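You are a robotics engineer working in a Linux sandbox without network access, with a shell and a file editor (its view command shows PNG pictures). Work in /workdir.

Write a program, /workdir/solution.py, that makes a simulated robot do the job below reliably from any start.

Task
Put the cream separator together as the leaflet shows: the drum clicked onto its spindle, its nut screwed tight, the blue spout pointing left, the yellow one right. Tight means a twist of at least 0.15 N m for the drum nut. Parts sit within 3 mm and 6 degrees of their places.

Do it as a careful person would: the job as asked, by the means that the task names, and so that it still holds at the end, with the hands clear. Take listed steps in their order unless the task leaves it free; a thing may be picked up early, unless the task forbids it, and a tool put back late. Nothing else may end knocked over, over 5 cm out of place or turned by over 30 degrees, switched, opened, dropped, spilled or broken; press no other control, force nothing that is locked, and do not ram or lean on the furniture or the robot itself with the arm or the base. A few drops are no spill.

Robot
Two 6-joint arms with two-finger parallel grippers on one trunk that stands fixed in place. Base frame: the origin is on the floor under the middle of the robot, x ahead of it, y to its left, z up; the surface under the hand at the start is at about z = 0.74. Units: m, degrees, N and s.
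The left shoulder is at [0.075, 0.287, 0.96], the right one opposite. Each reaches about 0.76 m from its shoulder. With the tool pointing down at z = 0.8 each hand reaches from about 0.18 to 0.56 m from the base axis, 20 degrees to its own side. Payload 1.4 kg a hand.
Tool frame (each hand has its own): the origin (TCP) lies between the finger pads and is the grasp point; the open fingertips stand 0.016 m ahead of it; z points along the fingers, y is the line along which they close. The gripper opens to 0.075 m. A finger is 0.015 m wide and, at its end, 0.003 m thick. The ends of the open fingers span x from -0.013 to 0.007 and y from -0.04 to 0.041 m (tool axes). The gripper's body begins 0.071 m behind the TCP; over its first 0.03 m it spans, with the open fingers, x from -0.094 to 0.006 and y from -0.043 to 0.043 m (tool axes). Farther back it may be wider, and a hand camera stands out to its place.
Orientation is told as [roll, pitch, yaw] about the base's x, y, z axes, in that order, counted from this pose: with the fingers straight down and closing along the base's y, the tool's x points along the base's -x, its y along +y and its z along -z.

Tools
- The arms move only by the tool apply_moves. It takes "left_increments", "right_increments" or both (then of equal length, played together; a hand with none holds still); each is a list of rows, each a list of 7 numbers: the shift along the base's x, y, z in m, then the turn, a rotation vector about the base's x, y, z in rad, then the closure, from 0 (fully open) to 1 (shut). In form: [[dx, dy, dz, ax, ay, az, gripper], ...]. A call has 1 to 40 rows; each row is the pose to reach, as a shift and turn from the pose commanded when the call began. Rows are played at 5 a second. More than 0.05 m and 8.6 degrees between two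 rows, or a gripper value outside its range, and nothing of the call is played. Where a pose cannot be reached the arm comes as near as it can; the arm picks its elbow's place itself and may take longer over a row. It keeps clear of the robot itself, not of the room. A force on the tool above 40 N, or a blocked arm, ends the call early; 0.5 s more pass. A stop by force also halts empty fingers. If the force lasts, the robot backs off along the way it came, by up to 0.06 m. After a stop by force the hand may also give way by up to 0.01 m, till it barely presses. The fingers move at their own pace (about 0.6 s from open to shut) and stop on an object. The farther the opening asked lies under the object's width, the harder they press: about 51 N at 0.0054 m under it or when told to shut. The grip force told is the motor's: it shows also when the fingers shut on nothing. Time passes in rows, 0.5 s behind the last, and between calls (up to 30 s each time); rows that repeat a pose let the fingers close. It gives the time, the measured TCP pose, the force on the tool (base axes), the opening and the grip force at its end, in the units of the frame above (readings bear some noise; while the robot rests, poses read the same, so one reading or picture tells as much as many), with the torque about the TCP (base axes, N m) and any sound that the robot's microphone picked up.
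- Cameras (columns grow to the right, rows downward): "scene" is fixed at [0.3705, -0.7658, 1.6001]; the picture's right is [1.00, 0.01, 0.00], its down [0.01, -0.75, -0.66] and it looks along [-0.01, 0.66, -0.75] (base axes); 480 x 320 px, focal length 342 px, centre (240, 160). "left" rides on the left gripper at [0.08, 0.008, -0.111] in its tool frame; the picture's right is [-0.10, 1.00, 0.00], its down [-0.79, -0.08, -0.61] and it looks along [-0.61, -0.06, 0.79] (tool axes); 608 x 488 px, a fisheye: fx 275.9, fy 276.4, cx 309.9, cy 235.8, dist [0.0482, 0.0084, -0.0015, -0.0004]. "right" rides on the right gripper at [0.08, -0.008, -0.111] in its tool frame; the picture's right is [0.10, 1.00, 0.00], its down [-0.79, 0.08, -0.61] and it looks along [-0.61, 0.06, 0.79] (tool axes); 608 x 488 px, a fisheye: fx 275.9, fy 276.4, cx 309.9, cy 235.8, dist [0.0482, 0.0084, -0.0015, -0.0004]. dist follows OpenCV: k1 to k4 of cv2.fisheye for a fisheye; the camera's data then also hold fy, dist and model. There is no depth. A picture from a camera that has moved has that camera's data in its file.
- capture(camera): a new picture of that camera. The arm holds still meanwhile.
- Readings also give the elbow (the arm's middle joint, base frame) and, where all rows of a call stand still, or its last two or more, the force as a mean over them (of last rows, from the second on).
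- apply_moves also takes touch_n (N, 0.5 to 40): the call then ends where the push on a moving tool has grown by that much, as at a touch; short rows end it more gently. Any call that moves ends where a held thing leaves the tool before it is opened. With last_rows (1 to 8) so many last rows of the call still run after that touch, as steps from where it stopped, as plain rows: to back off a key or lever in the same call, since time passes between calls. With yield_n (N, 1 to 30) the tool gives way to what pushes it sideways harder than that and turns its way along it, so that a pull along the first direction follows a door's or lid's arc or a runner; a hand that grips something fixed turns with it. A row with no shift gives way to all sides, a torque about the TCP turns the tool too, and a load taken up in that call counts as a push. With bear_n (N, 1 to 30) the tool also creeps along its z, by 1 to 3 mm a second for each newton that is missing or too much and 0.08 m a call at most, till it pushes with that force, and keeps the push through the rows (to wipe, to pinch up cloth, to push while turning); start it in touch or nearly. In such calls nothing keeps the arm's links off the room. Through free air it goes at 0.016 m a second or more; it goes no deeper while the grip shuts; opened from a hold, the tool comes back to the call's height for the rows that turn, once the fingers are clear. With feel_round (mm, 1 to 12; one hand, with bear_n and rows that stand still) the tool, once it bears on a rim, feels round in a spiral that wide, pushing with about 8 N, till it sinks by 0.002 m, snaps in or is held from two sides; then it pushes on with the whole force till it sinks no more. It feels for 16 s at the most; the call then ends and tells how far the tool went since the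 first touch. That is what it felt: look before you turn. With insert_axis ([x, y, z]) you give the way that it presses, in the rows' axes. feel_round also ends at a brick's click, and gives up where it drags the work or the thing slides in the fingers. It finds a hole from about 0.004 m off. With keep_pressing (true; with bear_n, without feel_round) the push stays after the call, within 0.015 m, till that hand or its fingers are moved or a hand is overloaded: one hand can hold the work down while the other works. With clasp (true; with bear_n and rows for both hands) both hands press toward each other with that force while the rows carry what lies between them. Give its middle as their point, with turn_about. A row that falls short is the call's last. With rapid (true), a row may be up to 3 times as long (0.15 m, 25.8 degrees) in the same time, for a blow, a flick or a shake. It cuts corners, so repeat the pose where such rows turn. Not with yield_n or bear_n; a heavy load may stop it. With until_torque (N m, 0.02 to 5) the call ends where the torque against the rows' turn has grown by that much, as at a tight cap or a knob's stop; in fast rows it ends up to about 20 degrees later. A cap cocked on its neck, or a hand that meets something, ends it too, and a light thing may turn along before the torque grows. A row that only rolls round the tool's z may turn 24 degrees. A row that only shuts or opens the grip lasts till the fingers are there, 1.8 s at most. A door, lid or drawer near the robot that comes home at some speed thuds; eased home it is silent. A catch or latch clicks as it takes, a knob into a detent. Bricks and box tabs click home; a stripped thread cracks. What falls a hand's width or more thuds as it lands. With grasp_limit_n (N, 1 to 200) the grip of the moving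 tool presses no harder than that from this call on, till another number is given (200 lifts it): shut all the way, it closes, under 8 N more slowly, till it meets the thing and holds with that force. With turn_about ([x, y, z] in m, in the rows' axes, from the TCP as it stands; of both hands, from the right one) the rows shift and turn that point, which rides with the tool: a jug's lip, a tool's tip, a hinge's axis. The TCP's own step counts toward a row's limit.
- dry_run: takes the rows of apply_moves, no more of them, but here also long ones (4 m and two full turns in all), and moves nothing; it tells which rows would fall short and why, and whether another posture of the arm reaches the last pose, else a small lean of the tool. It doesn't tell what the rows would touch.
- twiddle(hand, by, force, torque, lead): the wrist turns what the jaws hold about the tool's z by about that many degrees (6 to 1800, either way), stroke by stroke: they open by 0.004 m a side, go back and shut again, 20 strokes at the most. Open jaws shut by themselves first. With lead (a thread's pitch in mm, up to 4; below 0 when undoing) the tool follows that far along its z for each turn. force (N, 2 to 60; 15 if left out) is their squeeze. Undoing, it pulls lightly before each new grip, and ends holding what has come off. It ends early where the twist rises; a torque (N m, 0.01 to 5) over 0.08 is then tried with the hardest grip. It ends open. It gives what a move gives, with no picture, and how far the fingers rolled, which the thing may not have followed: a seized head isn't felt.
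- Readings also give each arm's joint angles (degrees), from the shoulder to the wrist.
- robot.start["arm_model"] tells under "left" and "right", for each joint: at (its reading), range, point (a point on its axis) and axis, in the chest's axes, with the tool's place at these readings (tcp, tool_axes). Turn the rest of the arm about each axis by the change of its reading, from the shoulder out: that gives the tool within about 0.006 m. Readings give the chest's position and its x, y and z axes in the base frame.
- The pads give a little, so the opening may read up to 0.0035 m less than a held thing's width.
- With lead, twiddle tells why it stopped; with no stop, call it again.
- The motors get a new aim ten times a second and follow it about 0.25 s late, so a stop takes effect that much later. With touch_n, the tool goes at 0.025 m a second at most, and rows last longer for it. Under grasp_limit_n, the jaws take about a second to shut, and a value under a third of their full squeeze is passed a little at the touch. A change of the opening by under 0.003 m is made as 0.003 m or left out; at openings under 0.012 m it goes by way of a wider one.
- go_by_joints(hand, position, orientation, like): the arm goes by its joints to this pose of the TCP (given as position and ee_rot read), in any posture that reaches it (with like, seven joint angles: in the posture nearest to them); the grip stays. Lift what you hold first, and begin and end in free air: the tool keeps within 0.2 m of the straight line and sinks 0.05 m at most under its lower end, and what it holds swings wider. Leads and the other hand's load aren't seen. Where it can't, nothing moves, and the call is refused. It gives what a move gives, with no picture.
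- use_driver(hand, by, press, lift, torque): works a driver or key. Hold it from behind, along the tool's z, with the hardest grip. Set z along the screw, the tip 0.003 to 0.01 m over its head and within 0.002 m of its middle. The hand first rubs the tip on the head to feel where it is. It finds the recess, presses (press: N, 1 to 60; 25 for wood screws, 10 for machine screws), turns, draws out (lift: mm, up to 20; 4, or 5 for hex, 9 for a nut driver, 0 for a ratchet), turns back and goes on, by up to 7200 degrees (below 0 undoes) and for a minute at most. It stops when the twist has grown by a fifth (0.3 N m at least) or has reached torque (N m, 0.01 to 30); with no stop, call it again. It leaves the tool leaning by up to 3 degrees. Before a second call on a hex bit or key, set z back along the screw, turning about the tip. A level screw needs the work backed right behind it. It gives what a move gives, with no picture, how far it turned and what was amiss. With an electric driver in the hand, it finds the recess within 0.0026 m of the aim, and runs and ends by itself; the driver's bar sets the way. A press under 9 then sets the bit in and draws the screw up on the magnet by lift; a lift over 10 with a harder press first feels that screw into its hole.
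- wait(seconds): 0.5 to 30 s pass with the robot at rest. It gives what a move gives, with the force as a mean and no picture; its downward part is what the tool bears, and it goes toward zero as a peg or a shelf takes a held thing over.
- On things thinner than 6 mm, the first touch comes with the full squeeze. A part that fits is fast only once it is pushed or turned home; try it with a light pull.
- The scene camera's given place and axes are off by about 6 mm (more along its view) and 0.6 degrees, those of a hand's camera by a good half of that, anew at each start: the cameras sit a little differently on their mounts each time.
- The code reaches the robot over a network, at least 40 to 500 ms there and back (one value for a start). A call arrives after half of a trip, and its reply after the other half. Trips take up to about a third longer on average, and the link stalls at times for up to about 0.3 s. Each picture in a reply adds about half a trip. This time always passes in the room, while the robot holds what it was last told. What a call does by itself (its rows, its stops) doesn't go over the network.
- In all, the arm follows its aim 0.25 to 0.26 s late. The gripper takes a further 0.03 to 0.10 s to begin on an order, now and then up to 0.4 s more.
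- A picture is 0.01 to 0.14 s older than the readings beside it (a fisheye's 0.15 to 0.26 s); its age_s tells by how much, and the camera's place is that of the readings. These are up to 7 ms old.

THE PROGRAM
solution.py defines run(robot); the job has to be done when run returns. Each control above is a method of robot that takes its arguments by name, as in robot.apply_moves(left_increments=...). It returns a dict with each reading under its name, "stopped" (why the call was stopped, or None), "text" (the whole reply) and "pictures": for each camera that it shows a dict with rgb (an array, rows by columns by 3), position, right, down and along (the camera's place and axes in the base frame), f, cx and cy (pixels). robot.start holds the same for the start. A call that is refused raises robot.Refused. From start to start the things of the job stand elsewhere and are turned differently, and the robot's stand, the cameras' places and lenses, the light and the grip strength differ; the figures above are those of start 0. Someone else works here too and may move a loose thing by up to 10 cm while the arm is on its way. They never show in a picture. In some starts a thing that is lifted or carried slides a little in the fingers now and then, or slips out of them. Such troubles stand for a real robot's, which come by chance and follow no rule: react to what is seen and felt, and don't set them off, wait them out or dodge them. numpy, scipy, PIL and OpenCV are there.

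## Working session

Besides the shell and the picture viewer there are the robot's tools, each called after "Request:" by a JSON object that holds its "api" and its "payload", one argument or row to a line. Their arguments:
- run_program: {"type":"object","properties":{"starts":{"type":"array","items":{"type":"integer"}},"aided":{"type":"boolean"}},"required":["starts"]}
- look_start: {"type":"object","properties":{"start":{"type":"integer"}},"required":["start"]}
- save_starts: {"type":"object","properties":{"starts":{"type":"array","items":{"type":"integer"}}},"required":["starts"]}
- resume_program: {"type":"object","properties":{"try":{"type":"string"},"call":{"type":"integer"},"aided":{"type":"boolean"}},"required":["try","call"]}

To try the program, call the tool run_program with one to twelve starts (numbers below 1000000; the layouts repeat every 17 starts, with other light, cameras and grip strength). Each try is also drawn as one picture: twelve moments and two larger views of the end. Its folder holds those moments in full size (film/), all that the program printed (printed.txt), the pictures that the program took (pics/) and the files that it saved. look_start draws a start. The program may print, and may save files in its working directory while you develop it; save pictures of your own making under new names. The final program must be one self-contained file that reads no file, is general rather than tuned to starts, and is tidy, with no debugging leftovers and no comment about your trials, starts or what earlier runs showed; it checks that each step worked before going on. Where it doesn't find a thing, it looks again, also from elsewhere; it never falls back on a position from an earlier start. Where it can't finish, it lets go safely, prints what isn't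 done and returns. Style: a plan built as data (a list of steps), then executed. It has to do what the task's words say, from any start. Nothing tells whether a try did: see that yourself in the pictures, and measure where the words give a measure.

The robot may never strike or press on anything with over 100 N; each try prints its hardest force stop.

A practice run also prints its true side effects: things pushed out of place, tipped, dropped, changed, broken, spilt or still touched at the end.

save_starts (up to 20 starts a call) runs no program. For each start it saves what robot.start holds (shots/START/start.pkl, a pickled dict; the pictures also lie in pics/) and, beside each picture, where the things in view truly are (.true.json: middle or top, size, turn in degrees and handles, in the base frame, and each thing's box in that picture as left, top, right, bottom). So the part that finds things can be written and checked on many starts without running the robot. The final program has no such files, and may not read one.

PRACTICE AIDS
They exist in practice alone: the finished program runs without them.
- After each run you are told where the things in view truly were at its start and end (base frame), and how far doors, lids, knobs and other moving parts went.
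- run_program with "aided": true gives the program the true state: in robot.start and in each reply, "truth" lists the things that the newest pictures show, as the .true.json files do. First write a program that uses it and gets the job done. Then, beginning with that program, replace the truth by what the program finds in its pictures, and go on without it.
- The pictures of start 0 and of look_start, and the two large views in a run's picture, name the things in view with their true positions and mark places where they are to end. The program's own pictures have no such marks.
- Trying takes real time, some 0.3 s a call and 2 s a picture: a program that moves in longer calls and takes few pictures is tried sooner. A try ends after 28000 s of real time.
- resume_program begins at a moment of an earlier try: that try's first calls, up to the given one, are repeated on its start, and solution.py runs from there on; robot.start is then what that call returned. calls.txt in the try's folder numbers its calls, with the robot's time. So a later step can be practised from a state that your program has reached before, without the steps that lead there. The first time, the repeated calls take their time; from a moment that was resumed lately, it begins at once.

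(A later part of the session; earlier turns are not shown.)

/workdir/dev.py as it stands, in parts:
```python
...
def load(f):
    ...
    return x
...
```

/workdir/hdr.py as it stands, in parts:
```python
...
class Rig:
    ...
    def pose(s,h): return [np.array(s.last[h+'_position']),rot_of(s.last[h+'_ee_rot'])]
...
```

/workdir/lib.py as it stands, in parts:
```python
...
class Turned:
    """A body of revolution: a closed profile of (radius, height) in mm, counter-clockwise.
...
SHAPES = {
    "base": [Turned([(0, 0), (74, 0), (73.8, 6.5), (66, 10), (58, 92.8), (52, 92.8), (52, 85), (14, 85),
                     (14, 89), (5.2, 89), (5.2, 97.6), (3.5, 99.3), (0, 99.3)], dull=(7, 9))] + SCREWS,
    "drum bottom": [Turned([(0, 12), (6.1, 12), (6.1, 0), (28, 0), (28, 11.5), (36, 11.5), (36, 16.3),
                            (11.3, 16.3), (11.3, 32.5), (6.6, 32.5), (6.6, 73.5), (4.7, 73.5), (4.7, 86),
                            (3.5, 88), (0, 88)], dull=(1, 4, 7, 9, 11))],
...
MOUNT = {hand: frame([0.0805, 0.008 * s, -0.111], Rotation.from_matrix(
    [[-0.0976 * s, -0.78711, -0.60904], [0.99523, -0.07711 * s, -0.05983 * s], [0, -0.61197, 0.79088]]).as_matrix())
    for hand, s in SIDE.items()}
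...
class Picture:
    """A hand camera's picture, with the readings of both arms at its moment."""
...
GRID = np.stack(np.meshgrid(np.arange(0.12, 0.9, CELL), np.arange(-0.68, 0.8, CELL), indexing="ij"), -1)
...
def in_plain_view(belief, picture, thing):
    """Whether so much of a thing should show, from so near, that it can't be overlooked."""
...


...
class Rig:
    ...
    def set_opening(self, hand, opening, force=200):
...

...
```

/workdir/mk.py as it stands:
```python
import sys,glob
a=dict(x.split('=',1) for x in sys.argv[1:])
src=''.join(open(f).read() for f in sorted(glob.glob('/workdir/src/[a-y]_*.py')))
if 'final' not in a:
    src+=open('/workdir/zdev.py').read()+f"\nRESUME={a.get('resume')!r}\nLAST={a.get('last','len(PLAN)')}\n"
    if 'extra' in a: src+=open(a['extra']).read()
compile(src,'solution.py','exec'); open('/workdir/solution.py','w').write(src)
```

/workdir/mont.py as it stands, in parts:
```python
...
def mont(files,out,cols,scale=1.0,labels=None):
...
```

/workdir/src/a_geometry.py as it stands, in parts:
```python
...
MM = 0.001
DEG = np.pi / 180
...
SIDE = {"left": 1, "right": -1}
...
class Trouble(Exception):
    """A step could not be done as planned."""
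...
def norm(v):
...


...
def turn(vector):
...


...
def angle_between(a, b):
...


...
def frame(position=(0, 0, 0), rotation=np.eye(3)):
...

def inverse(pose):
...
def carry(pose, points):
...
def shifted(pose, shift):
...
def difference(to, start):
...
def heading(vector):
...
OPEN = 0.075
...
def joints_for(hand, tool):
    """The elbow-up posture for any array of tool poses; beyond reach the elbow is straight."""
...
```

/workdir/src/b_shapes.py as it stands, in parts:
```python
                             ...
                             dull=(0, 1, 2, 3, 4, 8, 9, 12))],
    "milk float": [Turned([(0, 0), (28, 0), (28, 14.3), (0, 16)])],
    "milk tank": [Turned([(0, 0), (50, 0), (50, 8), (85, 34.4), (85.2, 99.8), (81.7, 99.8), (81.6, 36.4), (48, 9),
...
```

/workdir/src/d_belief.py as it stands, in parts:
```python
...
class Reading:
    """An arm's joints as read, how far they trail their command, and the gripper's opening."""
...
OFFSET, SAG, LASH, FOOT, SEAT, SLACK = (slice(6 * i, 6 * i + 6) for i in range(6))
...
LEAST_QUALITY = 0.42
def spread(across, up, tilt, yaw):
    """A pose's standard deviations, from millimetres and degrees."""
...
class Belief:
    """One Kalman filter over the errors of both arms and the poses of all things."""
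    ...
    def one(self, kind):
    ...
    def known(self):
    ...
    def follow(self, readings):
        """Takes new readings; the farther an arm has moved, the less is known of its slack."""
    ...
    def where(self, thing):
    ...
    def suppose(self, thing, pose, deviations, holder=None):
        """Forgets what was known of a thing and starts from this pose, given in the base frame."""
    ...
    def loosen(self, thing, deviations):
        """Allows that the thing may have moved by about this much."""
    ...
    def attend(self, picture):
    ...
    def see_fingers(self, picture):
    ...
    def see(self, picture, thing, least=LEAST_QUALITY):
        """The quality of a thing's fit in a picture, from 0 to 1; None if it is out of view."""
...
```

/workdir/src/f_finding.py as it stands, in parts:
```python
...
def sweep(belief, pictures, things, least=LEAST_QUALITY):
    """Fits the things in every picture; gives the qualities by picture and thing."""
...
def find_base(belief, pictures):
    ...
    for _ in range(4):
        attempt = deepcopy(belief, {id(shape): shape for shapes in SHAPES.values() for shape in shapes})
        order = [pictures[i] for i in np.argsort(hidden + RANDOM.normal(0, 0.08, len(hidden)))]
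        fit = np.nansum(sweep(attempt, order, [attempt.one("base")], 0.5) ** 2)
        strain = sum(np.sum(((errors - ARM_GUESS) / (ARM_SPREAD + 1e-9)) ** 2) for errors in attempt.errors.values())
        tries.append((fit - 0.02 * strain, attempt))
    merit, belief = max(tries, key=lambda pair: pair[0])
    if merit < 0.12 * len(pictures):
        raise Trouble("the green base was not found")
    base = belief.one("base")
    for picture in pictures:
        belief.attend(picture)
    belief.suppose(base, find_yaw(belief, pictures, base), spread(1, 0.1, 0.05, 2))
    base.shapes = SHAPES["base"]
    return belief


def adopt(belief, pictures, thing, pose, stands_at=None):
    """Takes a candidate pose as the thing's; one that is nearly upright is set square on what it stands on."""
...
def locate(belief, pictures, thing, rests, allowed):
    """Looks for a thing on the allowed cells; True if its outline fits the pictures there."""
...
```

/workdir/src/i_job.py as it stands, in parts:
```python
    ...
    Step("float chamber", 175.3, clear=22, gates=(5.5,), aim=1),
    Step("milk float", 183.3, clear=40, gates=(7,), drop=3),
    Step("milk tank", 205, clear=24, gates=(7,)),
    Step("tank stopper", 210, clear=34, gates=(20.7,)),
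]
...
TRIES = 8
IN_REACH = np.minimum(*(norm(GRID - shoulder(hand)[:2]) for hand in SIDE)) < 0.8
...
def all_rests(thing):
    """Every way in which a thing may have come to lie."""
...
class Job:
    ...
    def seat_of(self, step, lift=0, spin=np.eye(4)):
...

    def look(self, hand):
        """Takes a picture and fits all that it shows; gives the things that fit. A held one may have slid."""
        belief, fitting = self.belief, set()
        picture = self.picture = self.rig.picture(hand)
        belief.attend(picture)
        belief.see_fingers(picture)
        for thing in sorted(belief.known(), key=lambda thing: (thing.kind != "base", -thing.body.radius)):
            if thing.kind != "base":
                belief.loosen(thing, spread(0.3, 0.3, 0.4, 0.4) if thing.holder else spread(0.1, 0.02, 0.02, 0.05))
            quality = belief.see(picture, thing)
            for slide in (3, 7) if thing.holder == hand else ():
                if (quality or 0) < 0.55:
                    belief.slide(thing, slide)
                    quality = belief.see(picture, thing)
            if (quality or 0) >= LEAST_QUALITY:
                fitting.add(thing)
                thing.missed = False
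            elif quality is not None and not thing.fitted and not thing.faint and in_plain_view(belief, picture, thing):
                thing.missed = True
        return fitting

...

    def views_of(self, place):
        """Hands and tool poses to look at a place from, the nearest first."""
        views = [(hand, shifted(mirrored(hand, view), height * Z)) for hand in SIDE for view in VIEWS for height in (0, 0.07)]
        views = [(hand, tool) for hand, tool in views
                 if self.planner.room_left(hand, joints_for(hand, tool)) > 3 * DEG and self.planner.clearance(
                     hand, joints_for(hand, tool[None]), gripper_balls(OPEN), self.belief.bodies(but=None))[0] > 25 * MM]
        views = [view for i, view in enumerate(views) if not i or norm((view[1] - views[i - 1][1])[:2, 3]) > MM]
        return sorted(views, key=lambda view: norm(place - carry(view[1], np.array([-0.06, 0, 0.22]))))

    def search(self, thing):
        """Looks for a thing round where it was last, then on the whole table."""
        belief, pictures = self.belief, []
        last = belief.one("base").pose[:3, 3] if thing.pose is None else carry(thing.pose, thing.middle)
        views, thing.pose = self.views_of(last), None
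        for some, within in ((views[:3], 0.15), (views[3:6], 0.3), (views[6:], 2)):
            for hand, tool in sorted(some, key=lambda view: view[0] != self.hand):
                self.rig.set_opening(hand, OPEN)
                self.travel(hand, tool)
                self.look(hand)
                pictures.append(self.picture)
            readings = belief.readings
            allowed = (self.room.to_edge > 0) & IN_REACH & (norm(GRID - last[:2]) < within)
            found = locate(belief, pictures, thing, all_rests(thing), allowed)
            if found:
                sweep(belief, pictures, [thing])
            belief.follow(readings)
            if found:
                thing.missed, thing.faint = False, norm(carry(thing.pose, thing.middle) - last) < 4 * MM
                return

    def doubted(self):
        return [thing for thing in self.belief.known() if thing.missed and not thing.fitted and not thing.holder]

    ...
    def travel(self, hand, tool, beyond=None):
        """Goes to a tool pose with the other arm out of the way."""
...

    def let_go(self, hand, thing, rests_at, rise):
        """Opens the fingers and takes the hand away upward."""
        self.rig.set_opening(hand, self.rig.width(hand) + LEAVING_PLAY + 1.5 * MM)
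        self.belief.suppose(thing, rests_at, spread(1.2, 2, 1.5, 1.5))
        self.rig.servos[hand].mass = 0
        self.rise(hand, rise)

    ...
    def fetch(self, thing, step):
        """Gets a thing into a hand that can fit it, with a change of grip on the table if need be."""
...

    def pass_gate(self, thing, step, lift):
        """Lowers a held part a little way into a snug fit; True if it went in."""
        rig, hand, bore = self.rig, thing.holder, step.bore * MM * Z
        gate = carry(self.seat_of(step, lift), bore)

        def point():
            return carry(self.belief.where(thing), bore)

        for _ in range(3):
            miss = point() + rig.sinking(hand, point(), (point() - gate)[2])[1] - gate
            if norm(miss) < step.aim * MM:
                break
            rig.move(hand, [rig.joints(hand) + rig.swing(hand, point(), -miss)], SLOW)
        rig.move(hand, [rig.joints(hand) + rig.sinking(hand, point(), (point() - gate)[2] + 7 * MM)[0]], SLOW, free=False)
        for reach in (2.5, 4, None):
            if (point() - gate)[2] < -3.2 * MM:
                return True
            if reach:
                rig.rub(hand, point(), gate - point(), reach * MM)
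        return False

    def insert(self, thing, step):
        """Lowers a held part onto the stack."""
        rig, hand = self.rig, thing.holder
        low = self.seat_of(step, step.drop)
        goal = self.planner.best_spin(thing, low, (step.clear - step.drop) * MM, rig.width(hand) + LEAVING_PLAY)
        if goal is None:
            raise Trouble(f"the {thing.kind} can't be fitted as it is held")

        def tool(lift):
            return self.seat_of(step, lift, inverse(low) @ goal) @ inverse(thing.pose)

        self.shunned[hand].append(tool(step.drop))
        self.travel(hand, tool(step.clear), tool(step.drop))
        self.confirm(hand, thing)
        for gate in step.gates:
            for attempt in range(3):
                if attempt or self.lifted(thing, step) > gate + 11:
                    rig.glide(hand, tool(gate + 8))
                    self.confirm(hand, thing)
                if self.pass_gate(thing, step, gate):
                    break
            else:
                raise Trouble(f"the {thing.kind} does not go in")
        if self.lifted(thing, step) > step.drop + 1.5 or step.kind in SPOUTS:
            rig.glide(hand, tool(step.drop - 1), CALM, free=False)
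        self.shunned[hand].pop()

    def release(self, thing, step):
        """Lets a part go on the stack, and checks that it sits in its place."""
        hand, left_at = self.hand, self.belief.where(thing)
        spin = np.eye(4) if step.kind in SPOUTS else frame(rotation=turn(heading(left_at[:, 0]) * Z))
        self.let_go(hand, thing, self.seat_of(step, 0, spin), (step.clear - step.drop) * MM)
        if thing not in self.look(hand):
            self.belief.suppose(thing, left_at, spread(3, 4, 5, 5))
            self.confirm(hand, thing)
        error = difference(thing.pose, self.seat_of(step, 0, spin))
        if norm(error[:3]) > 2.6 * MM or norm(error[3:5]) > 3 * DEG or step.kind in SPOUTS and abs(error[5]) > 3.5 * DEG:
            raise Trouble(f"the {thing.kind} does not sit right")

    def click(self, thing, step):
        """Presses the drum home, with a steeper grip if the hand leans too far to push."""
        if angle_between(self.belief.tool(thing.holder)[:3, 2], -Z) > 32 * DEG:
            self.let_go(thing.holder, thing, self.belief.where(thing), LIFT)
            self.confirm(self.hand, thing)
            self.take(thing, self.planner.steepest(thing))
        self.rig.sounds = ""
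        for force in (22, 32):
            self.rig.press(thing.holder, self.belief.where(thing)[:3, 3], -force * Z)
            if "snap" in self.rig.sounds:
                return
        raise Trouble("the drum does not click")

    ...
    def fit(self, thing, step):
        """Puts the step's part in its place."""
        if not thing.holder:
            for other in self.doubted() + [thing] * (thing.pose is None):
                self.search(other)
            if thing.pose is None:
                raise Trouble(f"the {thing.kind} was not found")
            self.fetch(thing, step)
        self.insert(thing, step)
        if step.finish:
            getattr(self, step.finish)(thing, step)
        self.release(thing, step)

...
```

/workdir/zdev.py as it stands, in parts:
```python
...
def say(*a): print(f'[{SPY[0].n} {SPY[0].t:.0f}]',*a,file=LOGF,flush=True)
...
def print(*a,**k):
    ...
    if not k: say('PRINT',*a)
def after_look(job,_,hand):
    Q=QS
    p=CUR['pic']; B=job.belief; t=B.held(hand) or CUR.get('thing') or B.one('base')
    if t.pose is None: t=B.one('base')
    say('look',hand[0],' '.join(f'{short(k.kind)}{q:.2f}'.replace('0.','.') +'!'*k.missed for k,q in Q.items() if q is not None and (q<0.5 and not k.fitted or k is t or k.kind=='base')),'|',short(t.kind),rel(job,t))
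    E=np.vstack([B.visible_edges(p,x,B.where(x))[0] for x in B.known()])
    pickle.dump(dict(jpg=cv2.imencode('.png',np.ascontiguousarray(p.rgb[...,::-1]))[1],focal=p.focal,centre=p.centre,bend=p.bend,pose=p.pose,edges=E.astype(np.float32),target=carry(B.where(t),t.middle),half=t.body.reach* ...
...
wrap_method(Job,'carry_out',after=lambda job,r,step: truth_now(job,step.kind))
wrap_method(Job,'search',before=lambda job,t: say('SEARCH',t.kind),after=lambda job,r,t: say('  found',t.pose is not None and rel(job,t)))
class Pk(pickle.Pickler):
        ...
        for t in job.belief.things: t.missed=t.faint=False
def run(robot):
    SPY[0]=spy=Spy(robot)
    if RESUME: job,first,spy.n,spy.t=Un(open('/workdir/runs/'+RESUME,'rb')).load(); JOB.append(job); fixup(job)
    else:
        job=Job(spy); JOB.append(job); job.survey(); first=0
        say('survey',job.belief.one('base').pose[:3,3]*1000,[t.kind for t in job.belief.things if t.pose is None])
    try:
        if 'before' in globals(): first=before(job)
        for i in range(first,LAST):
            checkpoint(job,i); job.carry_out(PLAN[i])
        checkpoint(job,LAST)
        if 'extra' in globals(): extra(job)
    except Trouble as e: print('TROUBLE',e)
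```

View /workdir/v/a.png

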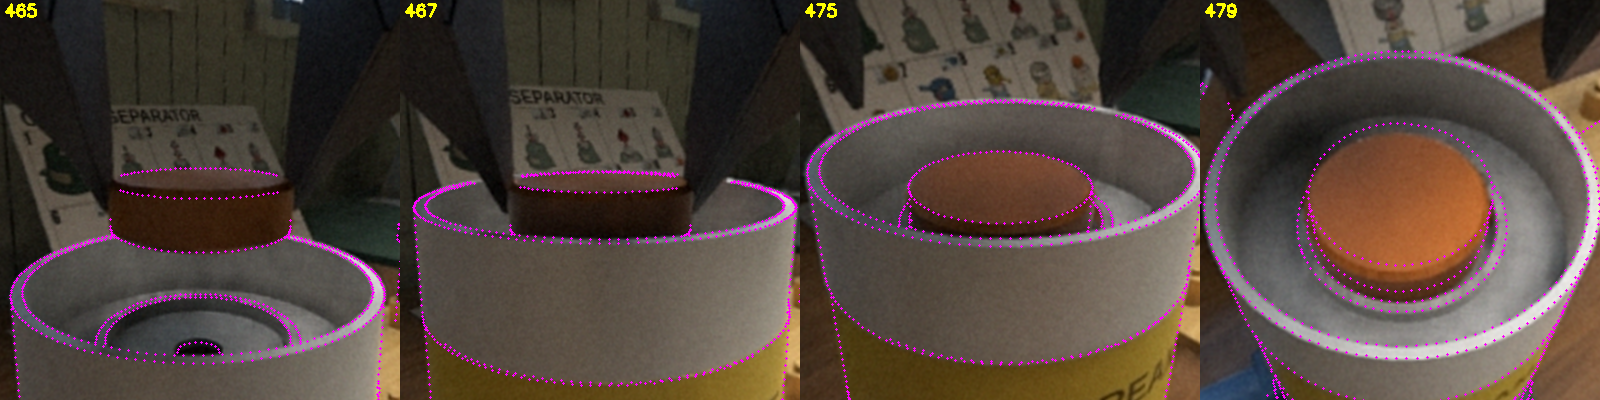

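```bash
cd /workdir; python3 sh.py 032_start6 483 489 493 497 503 507 511 515 519 full; grep -n -i "force" runs/032_start6/trace.txt | head
```

```text
(no output)
```

View /workdir/v/a.png

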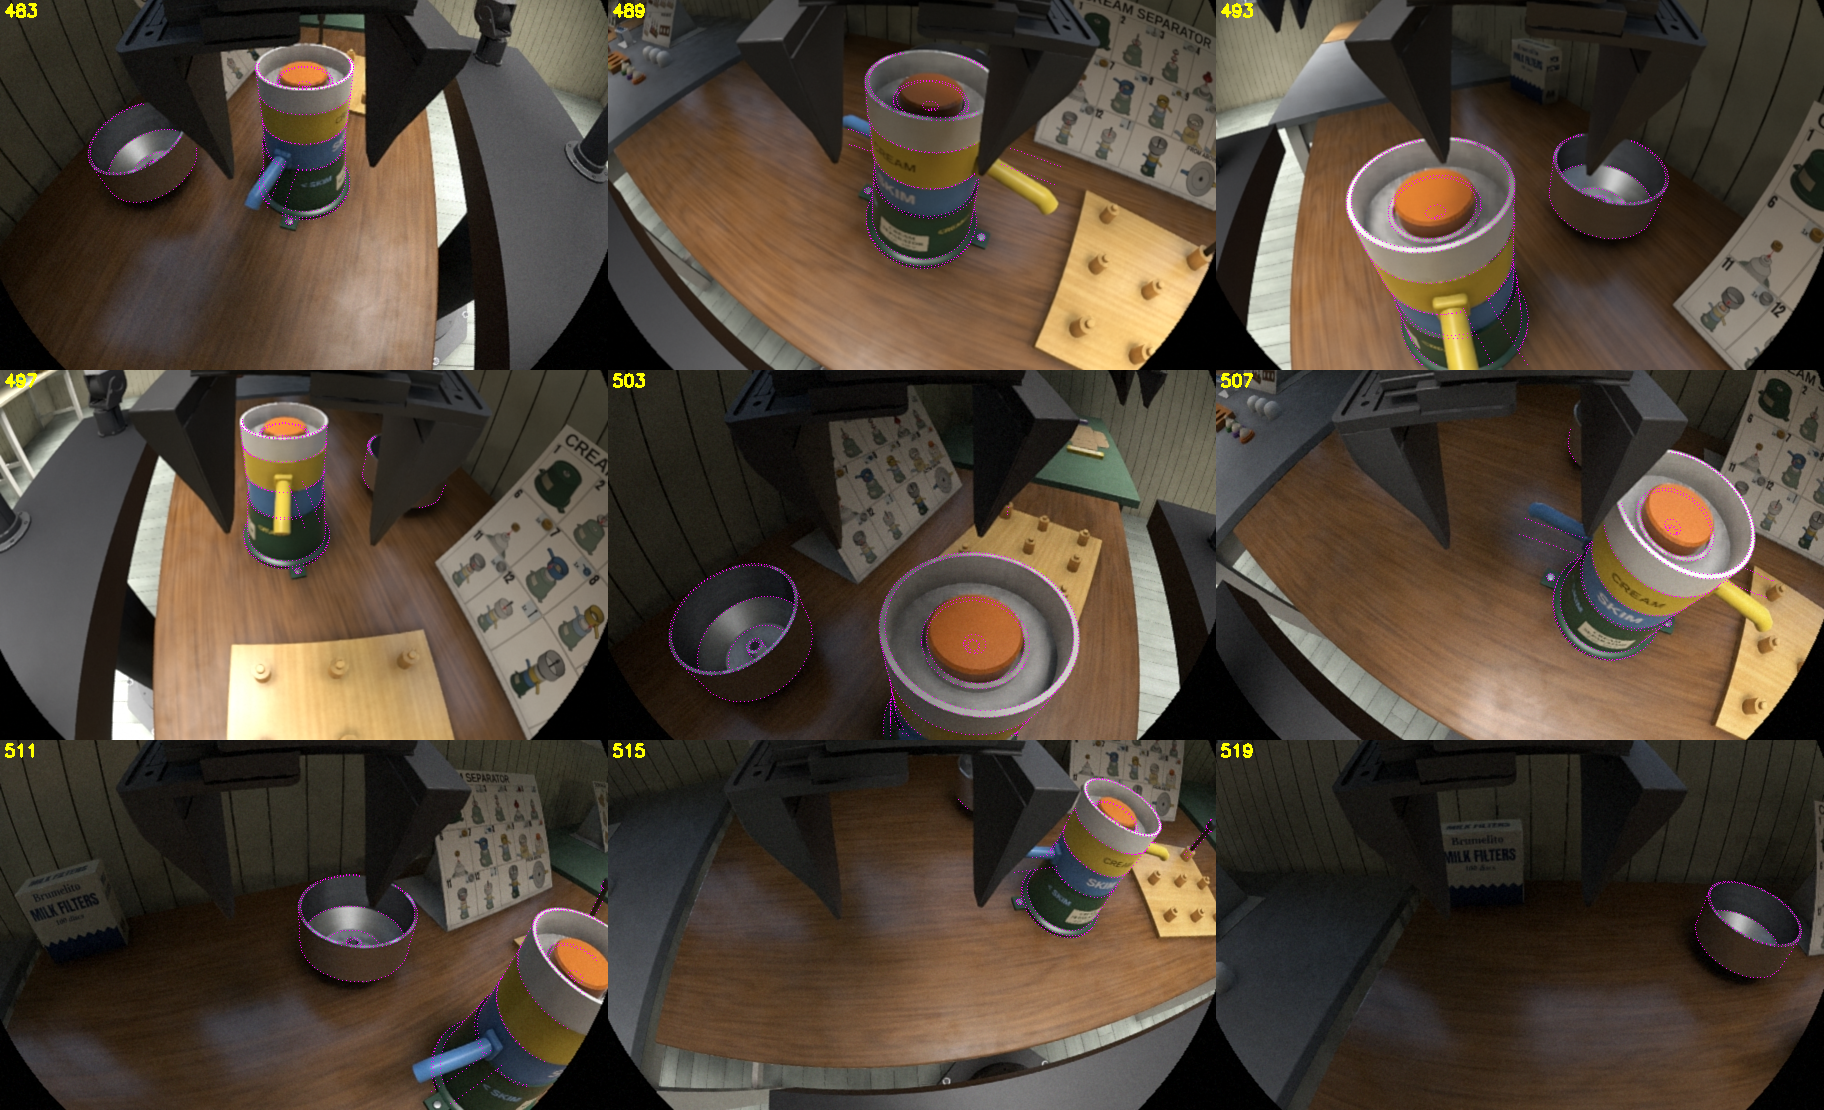

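```bash
cd /workdir; python3 sh.py 032_start6 454 456 462 465 475 479 full
```

```text
(no output)
```

View /workdir/v/a.png

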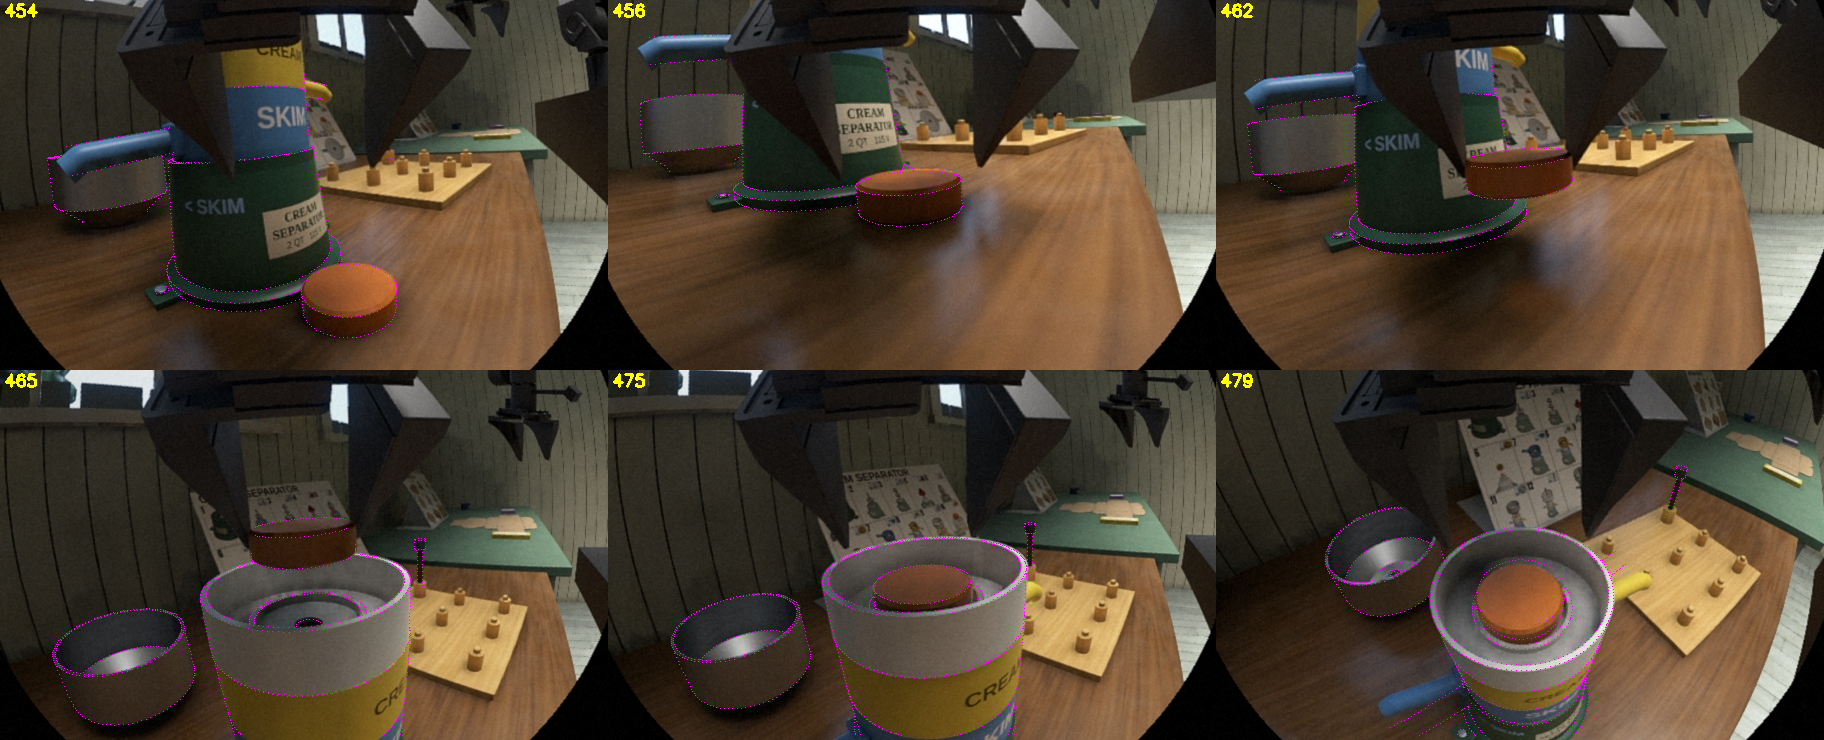

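```bash
cd /workdir; python3 - <<'EOF'
s=open('src/i_job.py').read()
a=s.index('    def look(self'); b=s.index('    def views_of')
s=s[:a]+'''    def look(self, hand, wanted=None):
        """Takes a picture and fits all that it shows; gives the things that fit. A held one may have slid."""
        belief, fitting = self.belief, set()
        picture = self.picture = self.rig.picture(hand)
        belief.attend(picture)
        belief.see_fingers(picture)
        for thing in sorted(belief.known(), key=lambda thing: (thing.kind != "base", -thing.body.radius)):
            if thing.kind != "base":
                belief.loosen(thing, spread(0.3, 0.3, 0.4, 0.4) if thing.holder else spread(0.1, 0.02, 0.02, 0.05))
            quality = belief.see(picture, thing) or 0
            for slide in (3, 7) if thing.holder == hand else ():
                if quality < 0.55:
                    belief.slide(thing, slide)
                    quality = belief.see(picture, thing) or 0
            if quality < LEAST_QUALITY and not thing.holder and not thing.fitted:
                if thing is wanted or not thing.faint and in_plain_view(belief, picture, thing):
                    belief.loosen(thing, spread(3, 1.5, 2, 4))
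                    quality, thing.missed = belief.see(picture, thing) or 0, True
            if quality >= LEAST_QUALITY:
                fitting.add(thing)
                thing.missed = False
        return fitting

    def confirm(self, hand, thing):
        if thing not in self.look(hand, thing):
            raise Trouble(f"the {thing.kind} is not where it was")

'''+s[b:]
a=s.index('    def search(self'); b=s.index('    def doubted')
s=s[:a]+'''    def search(self, thing, step=None):
        """Looks for a thing round where it was last, then on the whole table; with its step, on the stack too."""
        belief, pictures = self.belief, []
        last = belief.one("base").pose[:3, 3] if thing.pose is None else carry(thing.pose, thing.middle)
        views, thing.pose = self.views_of(last), None
        for some, within in ((views[:3], 0.15), (views[3:6], 0.3), (views[6:], 2)):
            for hand, tool in sorted(some, key=lambda view: view[0] != self.hand):
                self.rig.set_opening(hand, OPEN)
                self.travel(hand, tool)
                self.look(hand)
                pictures.append(self.picture)
            readings = belief.readings
            allowed = (self.room.to_edge > 0) & IN_REACH & (norm(GRID - last[:2]) < within)
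            found = locate(belief, pictures, thing, all_rests(thing), allowed)
            if step and not found:
                found = locate_over(belief, pictures, thing, self.seat_of(step), step.clear * MM)
            if found:
                sweep(belief, pictures, [thing])
            belief.follow(readings)
            if found:
                thing.missed, thing.faint = False, norm(carry(thing.pose, thing.middle) - last) < 4 * MM
                return

'''+s[b:]
a=s.index('    def release(self'); b=s.index('    def click(')
s=s[:a]+'''    def seated(self, thing, step):
        error = difference(self.belief.where(thing), self.seat_of(step))
        return norm(error[:3]) < 2.5 * MM and angle_between(self.belief.where(thing)[:3, 2], Z) < 3 * DEG

    def release(self, thing, step):
        """Lets a part go on the stack, and checks that it sits in its place."""
        hand, turned = self.hand, heading(self.belief.where(thing)[:, 0]) - heading(self.seat_of(step)[:, 0])
        self.let_go(hand, thing, self.seat_of(step, 0, frame(rotation=turn(turned * Z))), (step.clear - step.drop) * MM, 0.7)
        if step.finish:
            return
        self.confirm(hand, thing)
        if not self.seated(thing, step):
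            thing.missed = True
            raise Trouble(f"the {thing.kind} does not sit right")

'''+s[b:]
s=s.replace('''    def let_go(self, hand, thing, rests_at, rise):''','''    def let_go(self, hand, thing, rests_at, rise, doubt=2):''').replace("spread(1.2, 2, 1.5, 1.5))","spread(doubt, doubt, doubt, 3))")
s=s.replace('''                self.search(other)
''','''                self.search(other, step if other is thing else None)
''').replace('''was not found")
            self.fetch(thing, step)''','''was not found")
            if self.seated(thing, step) and not step.finish:
                return
            self.fetch(thing, step)''')
s=s.replace('''    def pass_gate(self, thing, step, lift):
        """Lowers a held part a little way into a snug fit; True if it went in."""''','''    def pass_gate(self, thing, step, lift, rubs):
        """Lowers a held part a little way into a snug fit, rubbing it about by these reaches; True if it went in."""''').replace("for reach in (2.5, 4, None):","for reach in (*rubs, None):")
s=s.replace("if self.pass_gate(thing, step, gate):","if self.pass_gate(thing, step, gate, (2.5, 4) if step.aim < 1 else (1.5,) * (attempt == 2)):")
s=s.replace('gates=(7,), drop=3)','gates=(7,), drop=2, aim=1)').replace('205, clear=24, gates=(7,))','205, clear=24, gates=(7,), aim=1, mass=0.2)').replace('gates=(20.7,))','gates=(20.7,), aim=1)')
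open('src/i_job.py','w').write(s)
s=open('src/f_finding.py').read()
s+='''

def locate_over(belief, pictures, thing, seat, rise):
    """Looks for a thing at its seat, or hanging on the stack up to rise above it."""
    merits = {}
    for lift in np.arange(0, rise, 3 * MM):
        adopt(belief, pictures, thing, shifted(seat, lift * Z))
        belief.suppose(thing, thing.pose, spread(0.7, 0.7, 1, 3) if lift == 0 else spread(2, 1, 5, 3))
        qualities = sweep(belief, pictures, [thing], np.inf)
        if np.sum(qualities > LEAST_QUALITY) >= 2:
            merits[lift] = np.nansum(qualities)
    thing.pose = None
    if merits:
        lift = max(merits, key=merits.get)
        adopt(belief, pictures, thing, shifted(seat, lift * Z))
    return bool(merits)
'''
open('src/f_finding.py','w').write(s)
s=open('zdev.py').read()
s=s.replace("def after_look(job,_,hand):","def after_look(job,_,hand,*a):").replace("before=lambda job,t: say('SEARCH',t.kind),after=lambda job,r,t:","before=lambda job,t,*a: say('SEARCH',t.kind),after=lambda job,r,t,*a:")
s=s.replace("def run(robot):\n","def run(robot):\n    global TRIES; TRIES=MAXTRIES\n")
open('zdev.py','w').write(s)
s=open('mk.py').read()
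s=s.replace("\\nLAST=","\\nMAXTRIES={a.get('tries','TRIES')}\\nLAST=")
open('mk.py','w').write(s)
EOF
python3 mk.py resume=029_start6/state13.pkl tries=2
```

```text
(no output)
```

Request:
{"api": "resume_program", "payload": {
  "try": "029_start6",
  "call": 450,
  "aided": true
}}

```text
start 6: the program ran to its end; ended at 1137 s after 17 calls; force stops 0; side effects: sep float is still touched; picture: runs/033_start6/film.png
truly, at the start (base frame, m): cone disc middle [0.328, -0.198, 0.771], turned -100.0 degrees; cone disc middle [0.313, -0.285, 0.771], turned -100.0 degrees; cone disc middle [0.297, -0.371, 0.771], turned -100.0 degrees; cone disc middle [0.414, -0.213, 0.771], turned -100.0 degrees; cone disc middle [0.399, -0.3, 0.771], turned -100.0 degrees; cone disc middle [0.384, -0.387, 0.771], turned -100.0 degrees; top disc middle [0.501, -0.229, 0.777], turned -100.0 degrees; drum hood middle [0.266, 0.139, 0.769], turned -64.0 degrees; skim spout middle [0.283, 0.427, 0.765], turned 80.0 degrees; cream spout middle [0.464, 0.209, 0.765], turned 105.0 degrees; float chamber middle [0.566, 0.42, 0.758], turned -70.0 degrees; milk float middle [0.304, 0.041, 0.748], turned 17.0 degrees; milk tank middle [0.662, 0.092, 0.79], turned -86.0 degrees; tank stopper middle [0.471, -0.402, 0.813], turned -100.0 degrees; drum bottom middle [0.321, -0.077, 0.784], turned -71.0 degrees; drum nut middle [0.527, 0.053, 0.746], turned -11.0 degrees
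truly, at the end (base frame, m): skim spout middle [0.405, 0.069, 0.852], turned 90.0 degrees; cream spout middle [0.406, -0.009, 0.896], turned -88.0 degrees; float chamber middle [0.405, 0.03, 0.933], turned -116.0 degrees; milk float middle [0.404, 0.03, 0.974], turned 32.0 degrees; milk tank middle [0.662, 0.092, 0.79], turned -86.0 degrees; tank stopper middle [0.471, -0.402, 0.813], turned -100.0 degrees; drum nut middle [0.405, 0.03, 0.91], turned 5.0 degrees; drying board middle [0.399, -0.3, 0.762], turned -100.0 degrees
milk float: the milk float is not where it was
milk float: the milk float is not where it was
TROUBLE the milk float could not be fitted
```

```bash
cd /workdir; cut -c1-200 runs/033_start6/trace.txt | head -90
```

```text
[450 1099] CHECKPOINT 13 call 450
[450 1099] TAKE milk float left cost2.9 w56 tilt50 h21 [294.6  38.7 761.1] [ 48.9  27.  154.  -51.   92.    1.1] 
[454 1109] look l base.67 floa.68 | floa [-100.8   10.2    0.6] tilt[-0.8  1. ] yaw-0
[456 1114] look l base.67 floa.66 | floa [-100.9   10.4    1. ] tilt[-1.1  1.2] yaw-1
[460 1122]   grip 0->55.0 53.1N
[462 1125] look l base.73 floa.76 | floa [-103.9   11.2   37.6] tilt[-0.3  1. ] yaw-0
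[464 1134]   move 35.0 err [ 1.7 -1.2  1.8] [  1.8  -1.4 225.4] tilt[-0.5  0.4] yaw15 F [-1.3  0.6  0.4]
[465 1134] look l floa.33 | floa [ -0.9  -0.8 226.5] tilt[ 1.2 -1. ] yaw14
[465 1134] PRINT milk float: the milk float is not where it was
[466 1137]   move 12.0 err [-1.   1.3 -3. ] [ -1.8   0.9 228.3] tilt[ 1.7 -1.4] yaw14 F [-0.8 -0.1  0.1]
[467 1137] look l floa.36 | floa [ -2.2   0.4 228.1] tilt[ 1.7 -1.5] yaw14
[467 1137] PRINT milk float: the milk float is not where it was
[467 1137] PRINT TROUBLE the milk float could not be fitted
```

```bash
cd /workdir; cat > sh2.py <<'EOF'
# big zoom with gamma: sh2.py RUN n.. [half=mm]
import sys,glob,pickle,cv2,numpy as np
from mont import mont
run=glob.glob('/workdir/runs/'+sys.argv[1]+'*')[0]; opt=dict(a.split('=') for a in sys.argv[2:] if '=' in a); ims=[[],[]]; ns=[int(a) for a in sys.argv[2:] if a.isdigit()]
U=lambda v:v/np.linalg.norm(v)
for n in ns:
    d=pickle.load(open(f'{run}/look{n:04}.pkl','rb')); im=cv2.imdecode(d['jpg'],1); o=d['pose'][:3,3]; R=d['pose'][:3,:3]
    def proj(p):
        c=(p-o)@R; r=np.maximum(np.hypot(c[...,0],c[...,1]),1e-9); t=np.minimum(np.arctan2(r,c[...,2]),1.6); return c[...,:2]*(t*np.polyval(d['bend'],t*t)/r)[...,None]*d['focal']+d['centre']
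    W=460; H=int(W*float(opt.get('h',0.7))); a=d['target']-o; D=np.linalg.norm(a); a=a/D; r=U(np.cross(a,[0,0,1])); dn=np.cross(a,r); f=W/2/(float(opt.get('half',36))/1000/D)
    u,v=np.meshgrid(np.arange(W)-W/2,np.arange(H)-H/2); m=proj(o+(a+u[...,None]/f*r+v[...,None]/f*dn)).astype(np.float32)
    im=cv2.remap(im,m[...,0],m[...,1],cv2.INTER_LANCZOS4); im=(np.clip(im/np.percentile(im,99),0,1)**0.6*255).astype(np.uint8); c=d['edges']-o
    ims[0].append(im.copy())
    for x,y,z in zip(c@r,c@dn,c@a):
        if z>0.01: cv2.circle(im,(int(round(x/z*f+W/2)),int(round(y/z*f+H/2))),1,(255,0,255),-1)
    ims[1].append(im)
mont(ims[0]+ims[1],'/workdir/v/a.png',len(ns),labels=ns*2)
EOF
python3 sh2.py 033_start6 454 456 462 465
```

```text
(no output)
```

View /workdir/v/a.png

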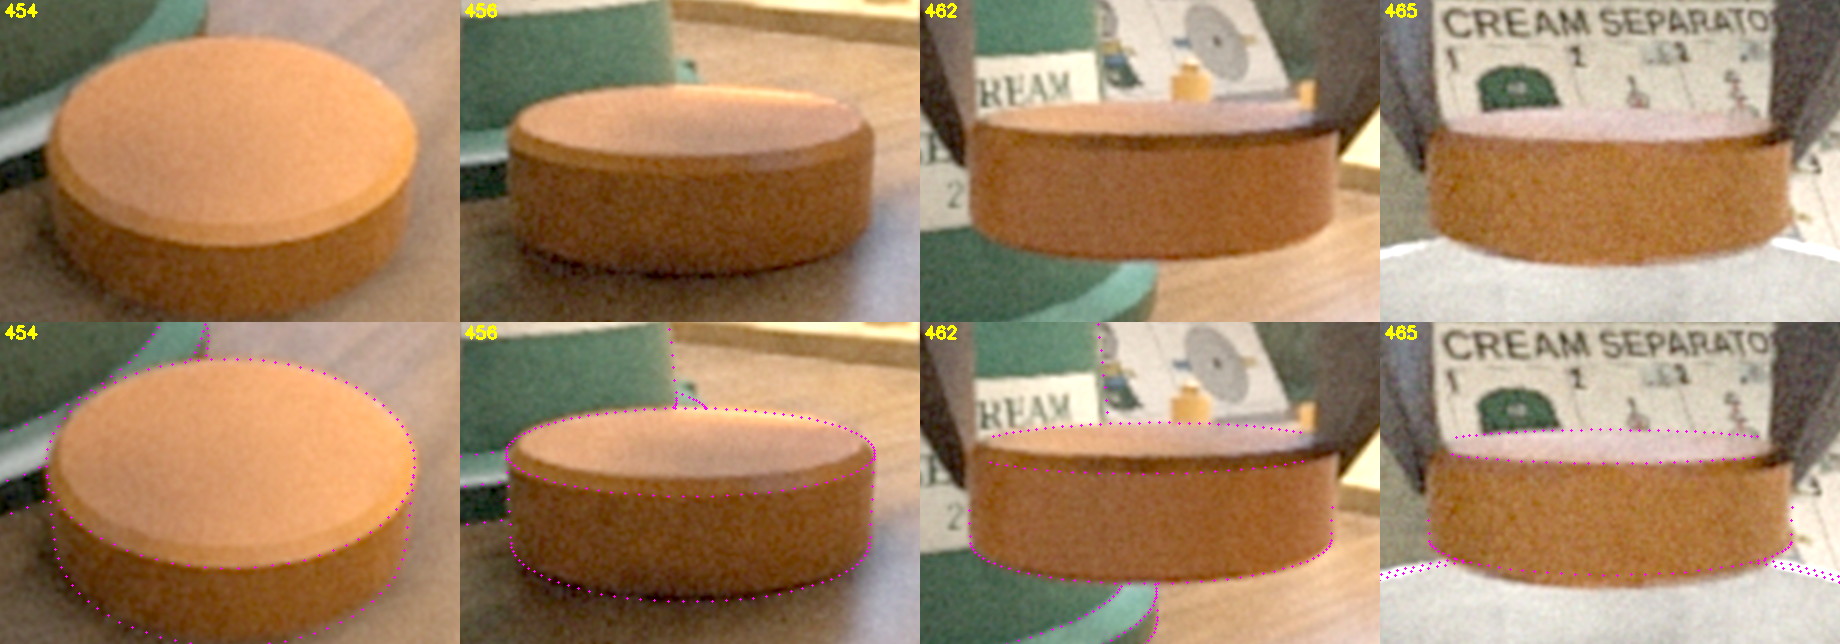

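```bash
cd /workdir; cat >> dev.py <<'EOF'
def logged(f):
    """Belief and Picture rebuilt from a logged look; the arm's errors are frozen."""
    d=pickle.load(open(f,'rb')); h=d['hand']; B=Belief([k for k,_,_ in d['things']])
    B.covariance*=0; B.errors={x:np.zeros(36) for x in SIDE}
    q=joints_for(h,d['tool']); B.readings={x:Reading(q,np.zeros(6),d['width']) for x in SIDE}
    B.errors[h][SEAT]=difference(inverse(d['tool'])@d['pose'],MOUNT[h])
    for t,(k,pose,holder) in zip(B.things,d['things']): t.pose=pose
    p=Picture(dict(rgb=cv2.imdecode(d['jpg'],1)[...,::-1],f=d['focal'][0],fy=d['focal'][1],cx=d['centre'][0]+.5,cy=d['centre'][1]+.5,dist=d['bend'][:4][::-1]),h,B.readings)
    B.attend(p); return B,p
def try_shapes(kind,files,profiles,dev=(1.5,1.5,2,1)):
    L=[logged(f) for f in files]; P0=[B.one(kind).pose for B,p in L]
    for name,shape in profiles.items():
        qs=[]
        for (B,p),pose in zip(L,P0):
            t=B.one(kind); t.body=shape; t.shapes=[shape]+t.shapes[1:]; B.suppose(t,pose,spread(*dev)); qs.append(B.see(p,t,9) or 0)
        print(name,np.round(np.mean(qs),3),np.round(qs,2))
EOF
cat > t20.py <<'EOF'
from dev import *
F=[f'runs/033_start6/look{n:04}.pkl' for n in (454,456,462,465,467)]+[f'runs/032_start6/look{n:04}.pkl' for n in (454,456,462,465,467,475,479)]
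P={'old':SHAPES['milk float'][0]}
for b in (0,1,2):
    for a,c in ((2,2),(1.5,1.5),(2.5,1.5),(2,1.5)):
        P[b,a,c]=Turned([(0,0)]+([(28-b,0),(28,b)] if b else [(28,0)])+[(28,16-c),(28-a,16),(0,16)])
try_shapes('milk float',F,P)
EOF
python3 t20.py
```

```text
old 0.619 [0.68 0.66 0.75 0.36 0.37 0.68 0.47 0.72 0.62 0.83 0.65 0.64]
(0, 2, 2) 0.691 [0.69 0.74 0.74 0.56 0.6  0.7  0.74 0.74 0.64 0.7  0.73 0.73]
(0, 1.5, 1.5) 0.605 [0.53 0.61 0.68 0.54 0.56 0.55 0.64 0.65 0.6  0.68 0.61 0.62]
(0, 2.5, 1.5) 0.651 [0.65 0.67 0.75 0.59 0.61 0.66 0.66 0.7  0.61 0.67 0.64 0.6 ]
(0, 2, 1.5) 0.65 [0.63 0.68 0.71 0.57 0.59 0.64 0.69 0.69 0.61 0.67 0.68 0.66]
(1, 2, 2) 0.681 [0.72 0.71 0.68 0.55 0.58 0.74 0.72 0.66 0.66 0.7  0.73 0.72]
(1, 1.5, 1.5) 0.601 [0.56 0.6  0.65 0.55 0.57 0.6  0.62 0.59 0.65 0.6  0.61 0.62]
(1, 2.5, 1.5) 0.641 [0.67 0.63 0.68 0.57 0.58 0.68 0.65 0.65 0.67 0.67 0.63 0.61]
(1, 2, 1.5) 0.64 [0.66 0.64 0.66 0.55 0.57 0.68 0.66 0.63 0.66 0.62 0.68 0.68]
(2, 2, 2) 0.638 [0.7  0.65 0.62 0.53 0.52 0.67 0.66 0.61 0.55 0.71 0.73 0.71]
(2, 1.5, 1.5) 0.562 [0.6  0.49 0.6  0.52 0.49 0.58 0.57 0.56 0.54 0.59 0.61 0.61]
(2, 2.5, 1.5) 0.612 [0.7  0.6  0.65 0.55 0.52 0.7  0.61 0.63 0.58 0.58 0.64 0.59]
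(2, 2, 1.5) 0.596 [0.67 0.54 0.63 0.53 0.5  0.64 0.57 0.6  0.56 0.58 0.67 0.66]
```

```bash
cd /workdir; sed -i 's/Turned(\[(0, 0), (28, 0), (28, 14.3), (0, 16)\])/Turned([(0, 0), (28, 0), (28, 14), (26, 16), (0, 16)])/' src/b_shapes.py; python3 mk.py resume=029_start6/state13.pkl tries=2
```

```text
(no output)
```

Request:
{"api": "resume_program", "payload": {
  "try": "029_start6",
  "call": 450,
  "aided": true
}}

```text
start 6: the program ran to its end; ended at 1246 s after 72 calls; force stops 0; side effects: none; picture: runs/034_start6/film.png
truly, at the start (base frame, m): cone disc middle [0.328, -0.198, 0.771], turned -100.0 degrees; cone disc middle [0.313, -0.285, 0.771], turned -100.0 degrees; cone disc middle [0.297, -0.371, 0.771], turned -100.0 degrees; cone disc middle [0.414, -0.213, 0.771], turned -100.0 degrees; cone disc middle [0.399, -0.3, 0.771], turned -100.0 degrees; cone disc middle [0.384, -0.387, 0.771], turned -100.0 degrees; top disc middle [0.501, -0.229, 0.777], turned -100.0 degrees; drum hood middle [0.266, 0.139, 0.769], turned -64.0 degrees; skim spout middle [0.283, 0.427, 0.765], turned 80.0 degrees; cream spout middle [0.464, 0.209, 0.765], turned 105.0 degrees; float chamber middle [0.566, 0.42, 0.758], turned -70.0 degrees; milk float middle [0.304, 0.041, 0.748], turned 17.0 degrees; milk tank middle [0.662, 0.092, 0.79], turned -86.0 degrees; tank stopper middle [0.471, -0.402, 0.813], turned -100.0 degrees; drum bottom middle [0.321, -0.077, 0.784], turned -71.0 degrees; drum nut middle [0.527, 0.053, 0.746], turned -11.0 degrees
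truly, at the end (base frame, m): skim spout middle [0.405, 0.069, 0.852], turned 90.0 degrees; cream spout middle [0.406, -0.008, 0.896], turned -88.0 degrees; float chamber middle [0.405, 0.031, 0.933], turned -115.0 degrees; milk tank middle [0.406, 0.031, 0.995], turned -89.0 degrees; tank stopper middle [0.404, 0.03, 1.025], turned -40.0 degrees
```

```bash
cd /workdir; cut -c1-200 runs/034_start6/trace.txt | head -90
```

```text
[450 1099] CHECKPOINT 13 call 450
[450 1099] TAKE milk float left cost2.9 w56 tilt50 h21 [294.6  38.7 761.1] [ 48.9  27.  154.  -51.   92.    1.1] 
[454 1109] look l base.66 floa.68 | floa [-101.    10.5    0.7] tilt[-0.2  0.4] yaw-0
[456 1113] look l base.68 floa.75 | floa [-101.1   10.6    0.7] tilt[-0.2  0.3] yaw-0
[460 1122]   grip 0->55.0 52.6N
[462 1125] look l base.74 floa.76 | floa [-104.3   12.8   36.1] tilt[ 1.  -0.7] yaw-0
[464 1134]   move 35.0 err [ 1.8 -0.8  1.1] [  2.2  -0.5 224.7] tilt[-0.1  0.3] yaw0 F [ 1.8 -0.5  0.4]
[465 1134] look l floa.63 | floa [  2.5  -1.6 224.2] tilt[-0.2  0.7] yaw0
[466 1137]   move 12.0 err [ 0.2 -0.2  0.3] [  0.6   0.2 198.8] tilt[-0.3 -0. ] yaw-0 F [-0.8 -0.2 -0.9]
[467 1137] look l base.46 floa.69 | floa [  0.5   0.3 198.5] tilt[-0.2 -0.3] yaw-0
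[468 1140]   move 4.0 err [-0.5 -0.6  1.9] [ -0.9   0.1 185.4] tilt[ 1.3 -1.3] yaw-0 F [ 0.   1.1 -0.1]
[471 1145] look l floa.76 | floa [ -0.3   0.2 184.3] tilt[-0.1  0.3] yaw-0
[472 1145] TRUTH [('milk float', [0.404, 0.032, 0.932], 17.0, 0, [0.924, 0.941])]
[472 1145] CHECKPOINT 14 call 472
[472 1145] TAKE milk tank left cost1.2 w3.5 tilt40 h90 [601.5  17.1 830.3] [ 25.4  59.7  55.2  26.7  77.9 -14.8] 
[476 1154] look l tank.66 | tank [256.8  62.5  -0. ] tilt[ 0.  -0.1] yaw2
[478 1157] look l tank.63 | tank [256.8  62.4  -0. ] tilt[ 0.  -0.1] yaw2
[482 1165]   grip 0->5.1 53.2N
[484 1168] look l tank.54 | tank [251.   63.   33.5] tilt[ 1.3 -1. ] yaw2
[486 1176]   move 35.0 err [-2.3 -2.3 -1. ] [ -4.2  -3.8 225.5] tilt[1.  0.9] yaw0 F [-1.4  1.5 -4.5]
[487 1176] look l tank.73 | tank [ -4.6  -4.2 225.6] tilt[0.9 1. ] yaw-0
[488 1178]   move 12.0 err [-2.3 -1.  -0.7] [ -3.7  -2.1 217.4] tilt[0.8 0.5] yaw-0 F [ 0.8 -0.9 -1.7]
[489 1178] look l tank.70 | tank [ -4.1  -2.  217.1] tilt[0.8 0.4] yaw-0
[490 1181]   move 4.0 err [-1.7 -0.8 -0.5] [ -2.1  -1.4 218.2] tilt[0.3 0.3] yaw0 F [ 0.8 -1.1 -1.3]
[491 1183]   move 4.0 err [-0.5 -0.4  0.6] [ -0.3  -0.5 219.9] tilt[-0.2  0.2] yaw1 F [-0.1  1.  -2.9]
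[492 1186]   move 4.0 err [-0.3 -0.2  1.8] [ -0.3  -0.6 207. ] tilt[ 0.9 -1.1] yaw1 F [ 0.3  0.4 -3.1]
[493 1188]   move 12.0 err [ 0.3 -0.1  2.5] [  0.   -0.2 206. ] tilt[-0.   0.1] yaw0 F [ 0.9 -2.3 -0.5]
[496 1192] look l tank.70 | tank [ -0.2  -0.1 205.2] tilt[ 0.1 -0. ] yaw0
[497 1192] TRUTH [('milk tank', [0.405, 0.029, 0.995], -90.0, 0, [0.945, 1.045])]
[497 1192] CHECKPOINT 15 call 497
[497 1192] TAKE tank stopper right cost0.4 w21.2 tilt40 h113 [ 452.6 -413.3  865.9] [-16.3  12.7 124.6   2.9  89.1  -1. ] 
[503 1208] look r stop.54 | stop [  66.8 -433.1   12.2] tilt[ 0. -0.] yaw1
[505 1212] look r stop.52 | stop [  66.9 -432.8   12.3] tilt[-0.  0.] yaw1
[507 1216]   grip 0->20.7 54.2N
[509 1220] look r stop.58 | stop [  62.8 -432.1   51.3] tilt[1.6 0.2] yaw1
[511 1228]   move 35.0 err [-1.8 -3.2  0.8] [ -1.4  -4.1 245.1] tilt[0.  0.2] yaw59 F [1.9 1.6 1.9]
[512 1228] look r stop.82 | stop [ -2.   -4.  245.7] tilt[ 0.3 -0.1] yaw59
[513 1231]   move 12.0 err [-0.3  1.6 -0.8] [ -0.2   1.5 237.9] tilt[-0. -0.] yaw60 F [0.5 1.4 0.6]
[514 1231] look r stop.81 | stop [ -0.3   1.2 238. ] tilt[0.1 0.1] yaw60
[515 1233]   move 4.0 err [-0.8 -0.7 -0.7] [ -1.4  -1.2 237. ] tilt[0.4 0.4] yaw60 F [-0.7 -0.6 -0.4]
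[516 1235]   move 4.0 err [-0.3 -0.5 -0.3] [ -0.7  -1.1 237.4] tilt[0.3 0.3] yaw60 F [1.2 2.  1.2]
[517 1237]   move 4.0 err [-1.3 -0.9  1.5] [ -1.5  -1.4 225.5] tilt[1.5 1.5] yaw60 F [-1.6 -2.2 -2.7]
[518 1240]   move 12.0 err [-2.5 -2.2 15.7] [  0.2  -0.1 225.6] tilt[-1.5 -1.1] yaw60 F [-0.7 -0.7  4.1]
[521 1245] look r stop.51 | stop [ -0.   -0.1 210.6] tilt[-0.3 -0.2] yaw60
[522 1245] TRUTH [('tank stopper', [0.404, 0.03, 1.025], -40.0, 3, [0.963, 1.086])]
[522 1245] CHECKPOINT 16 call 522
```

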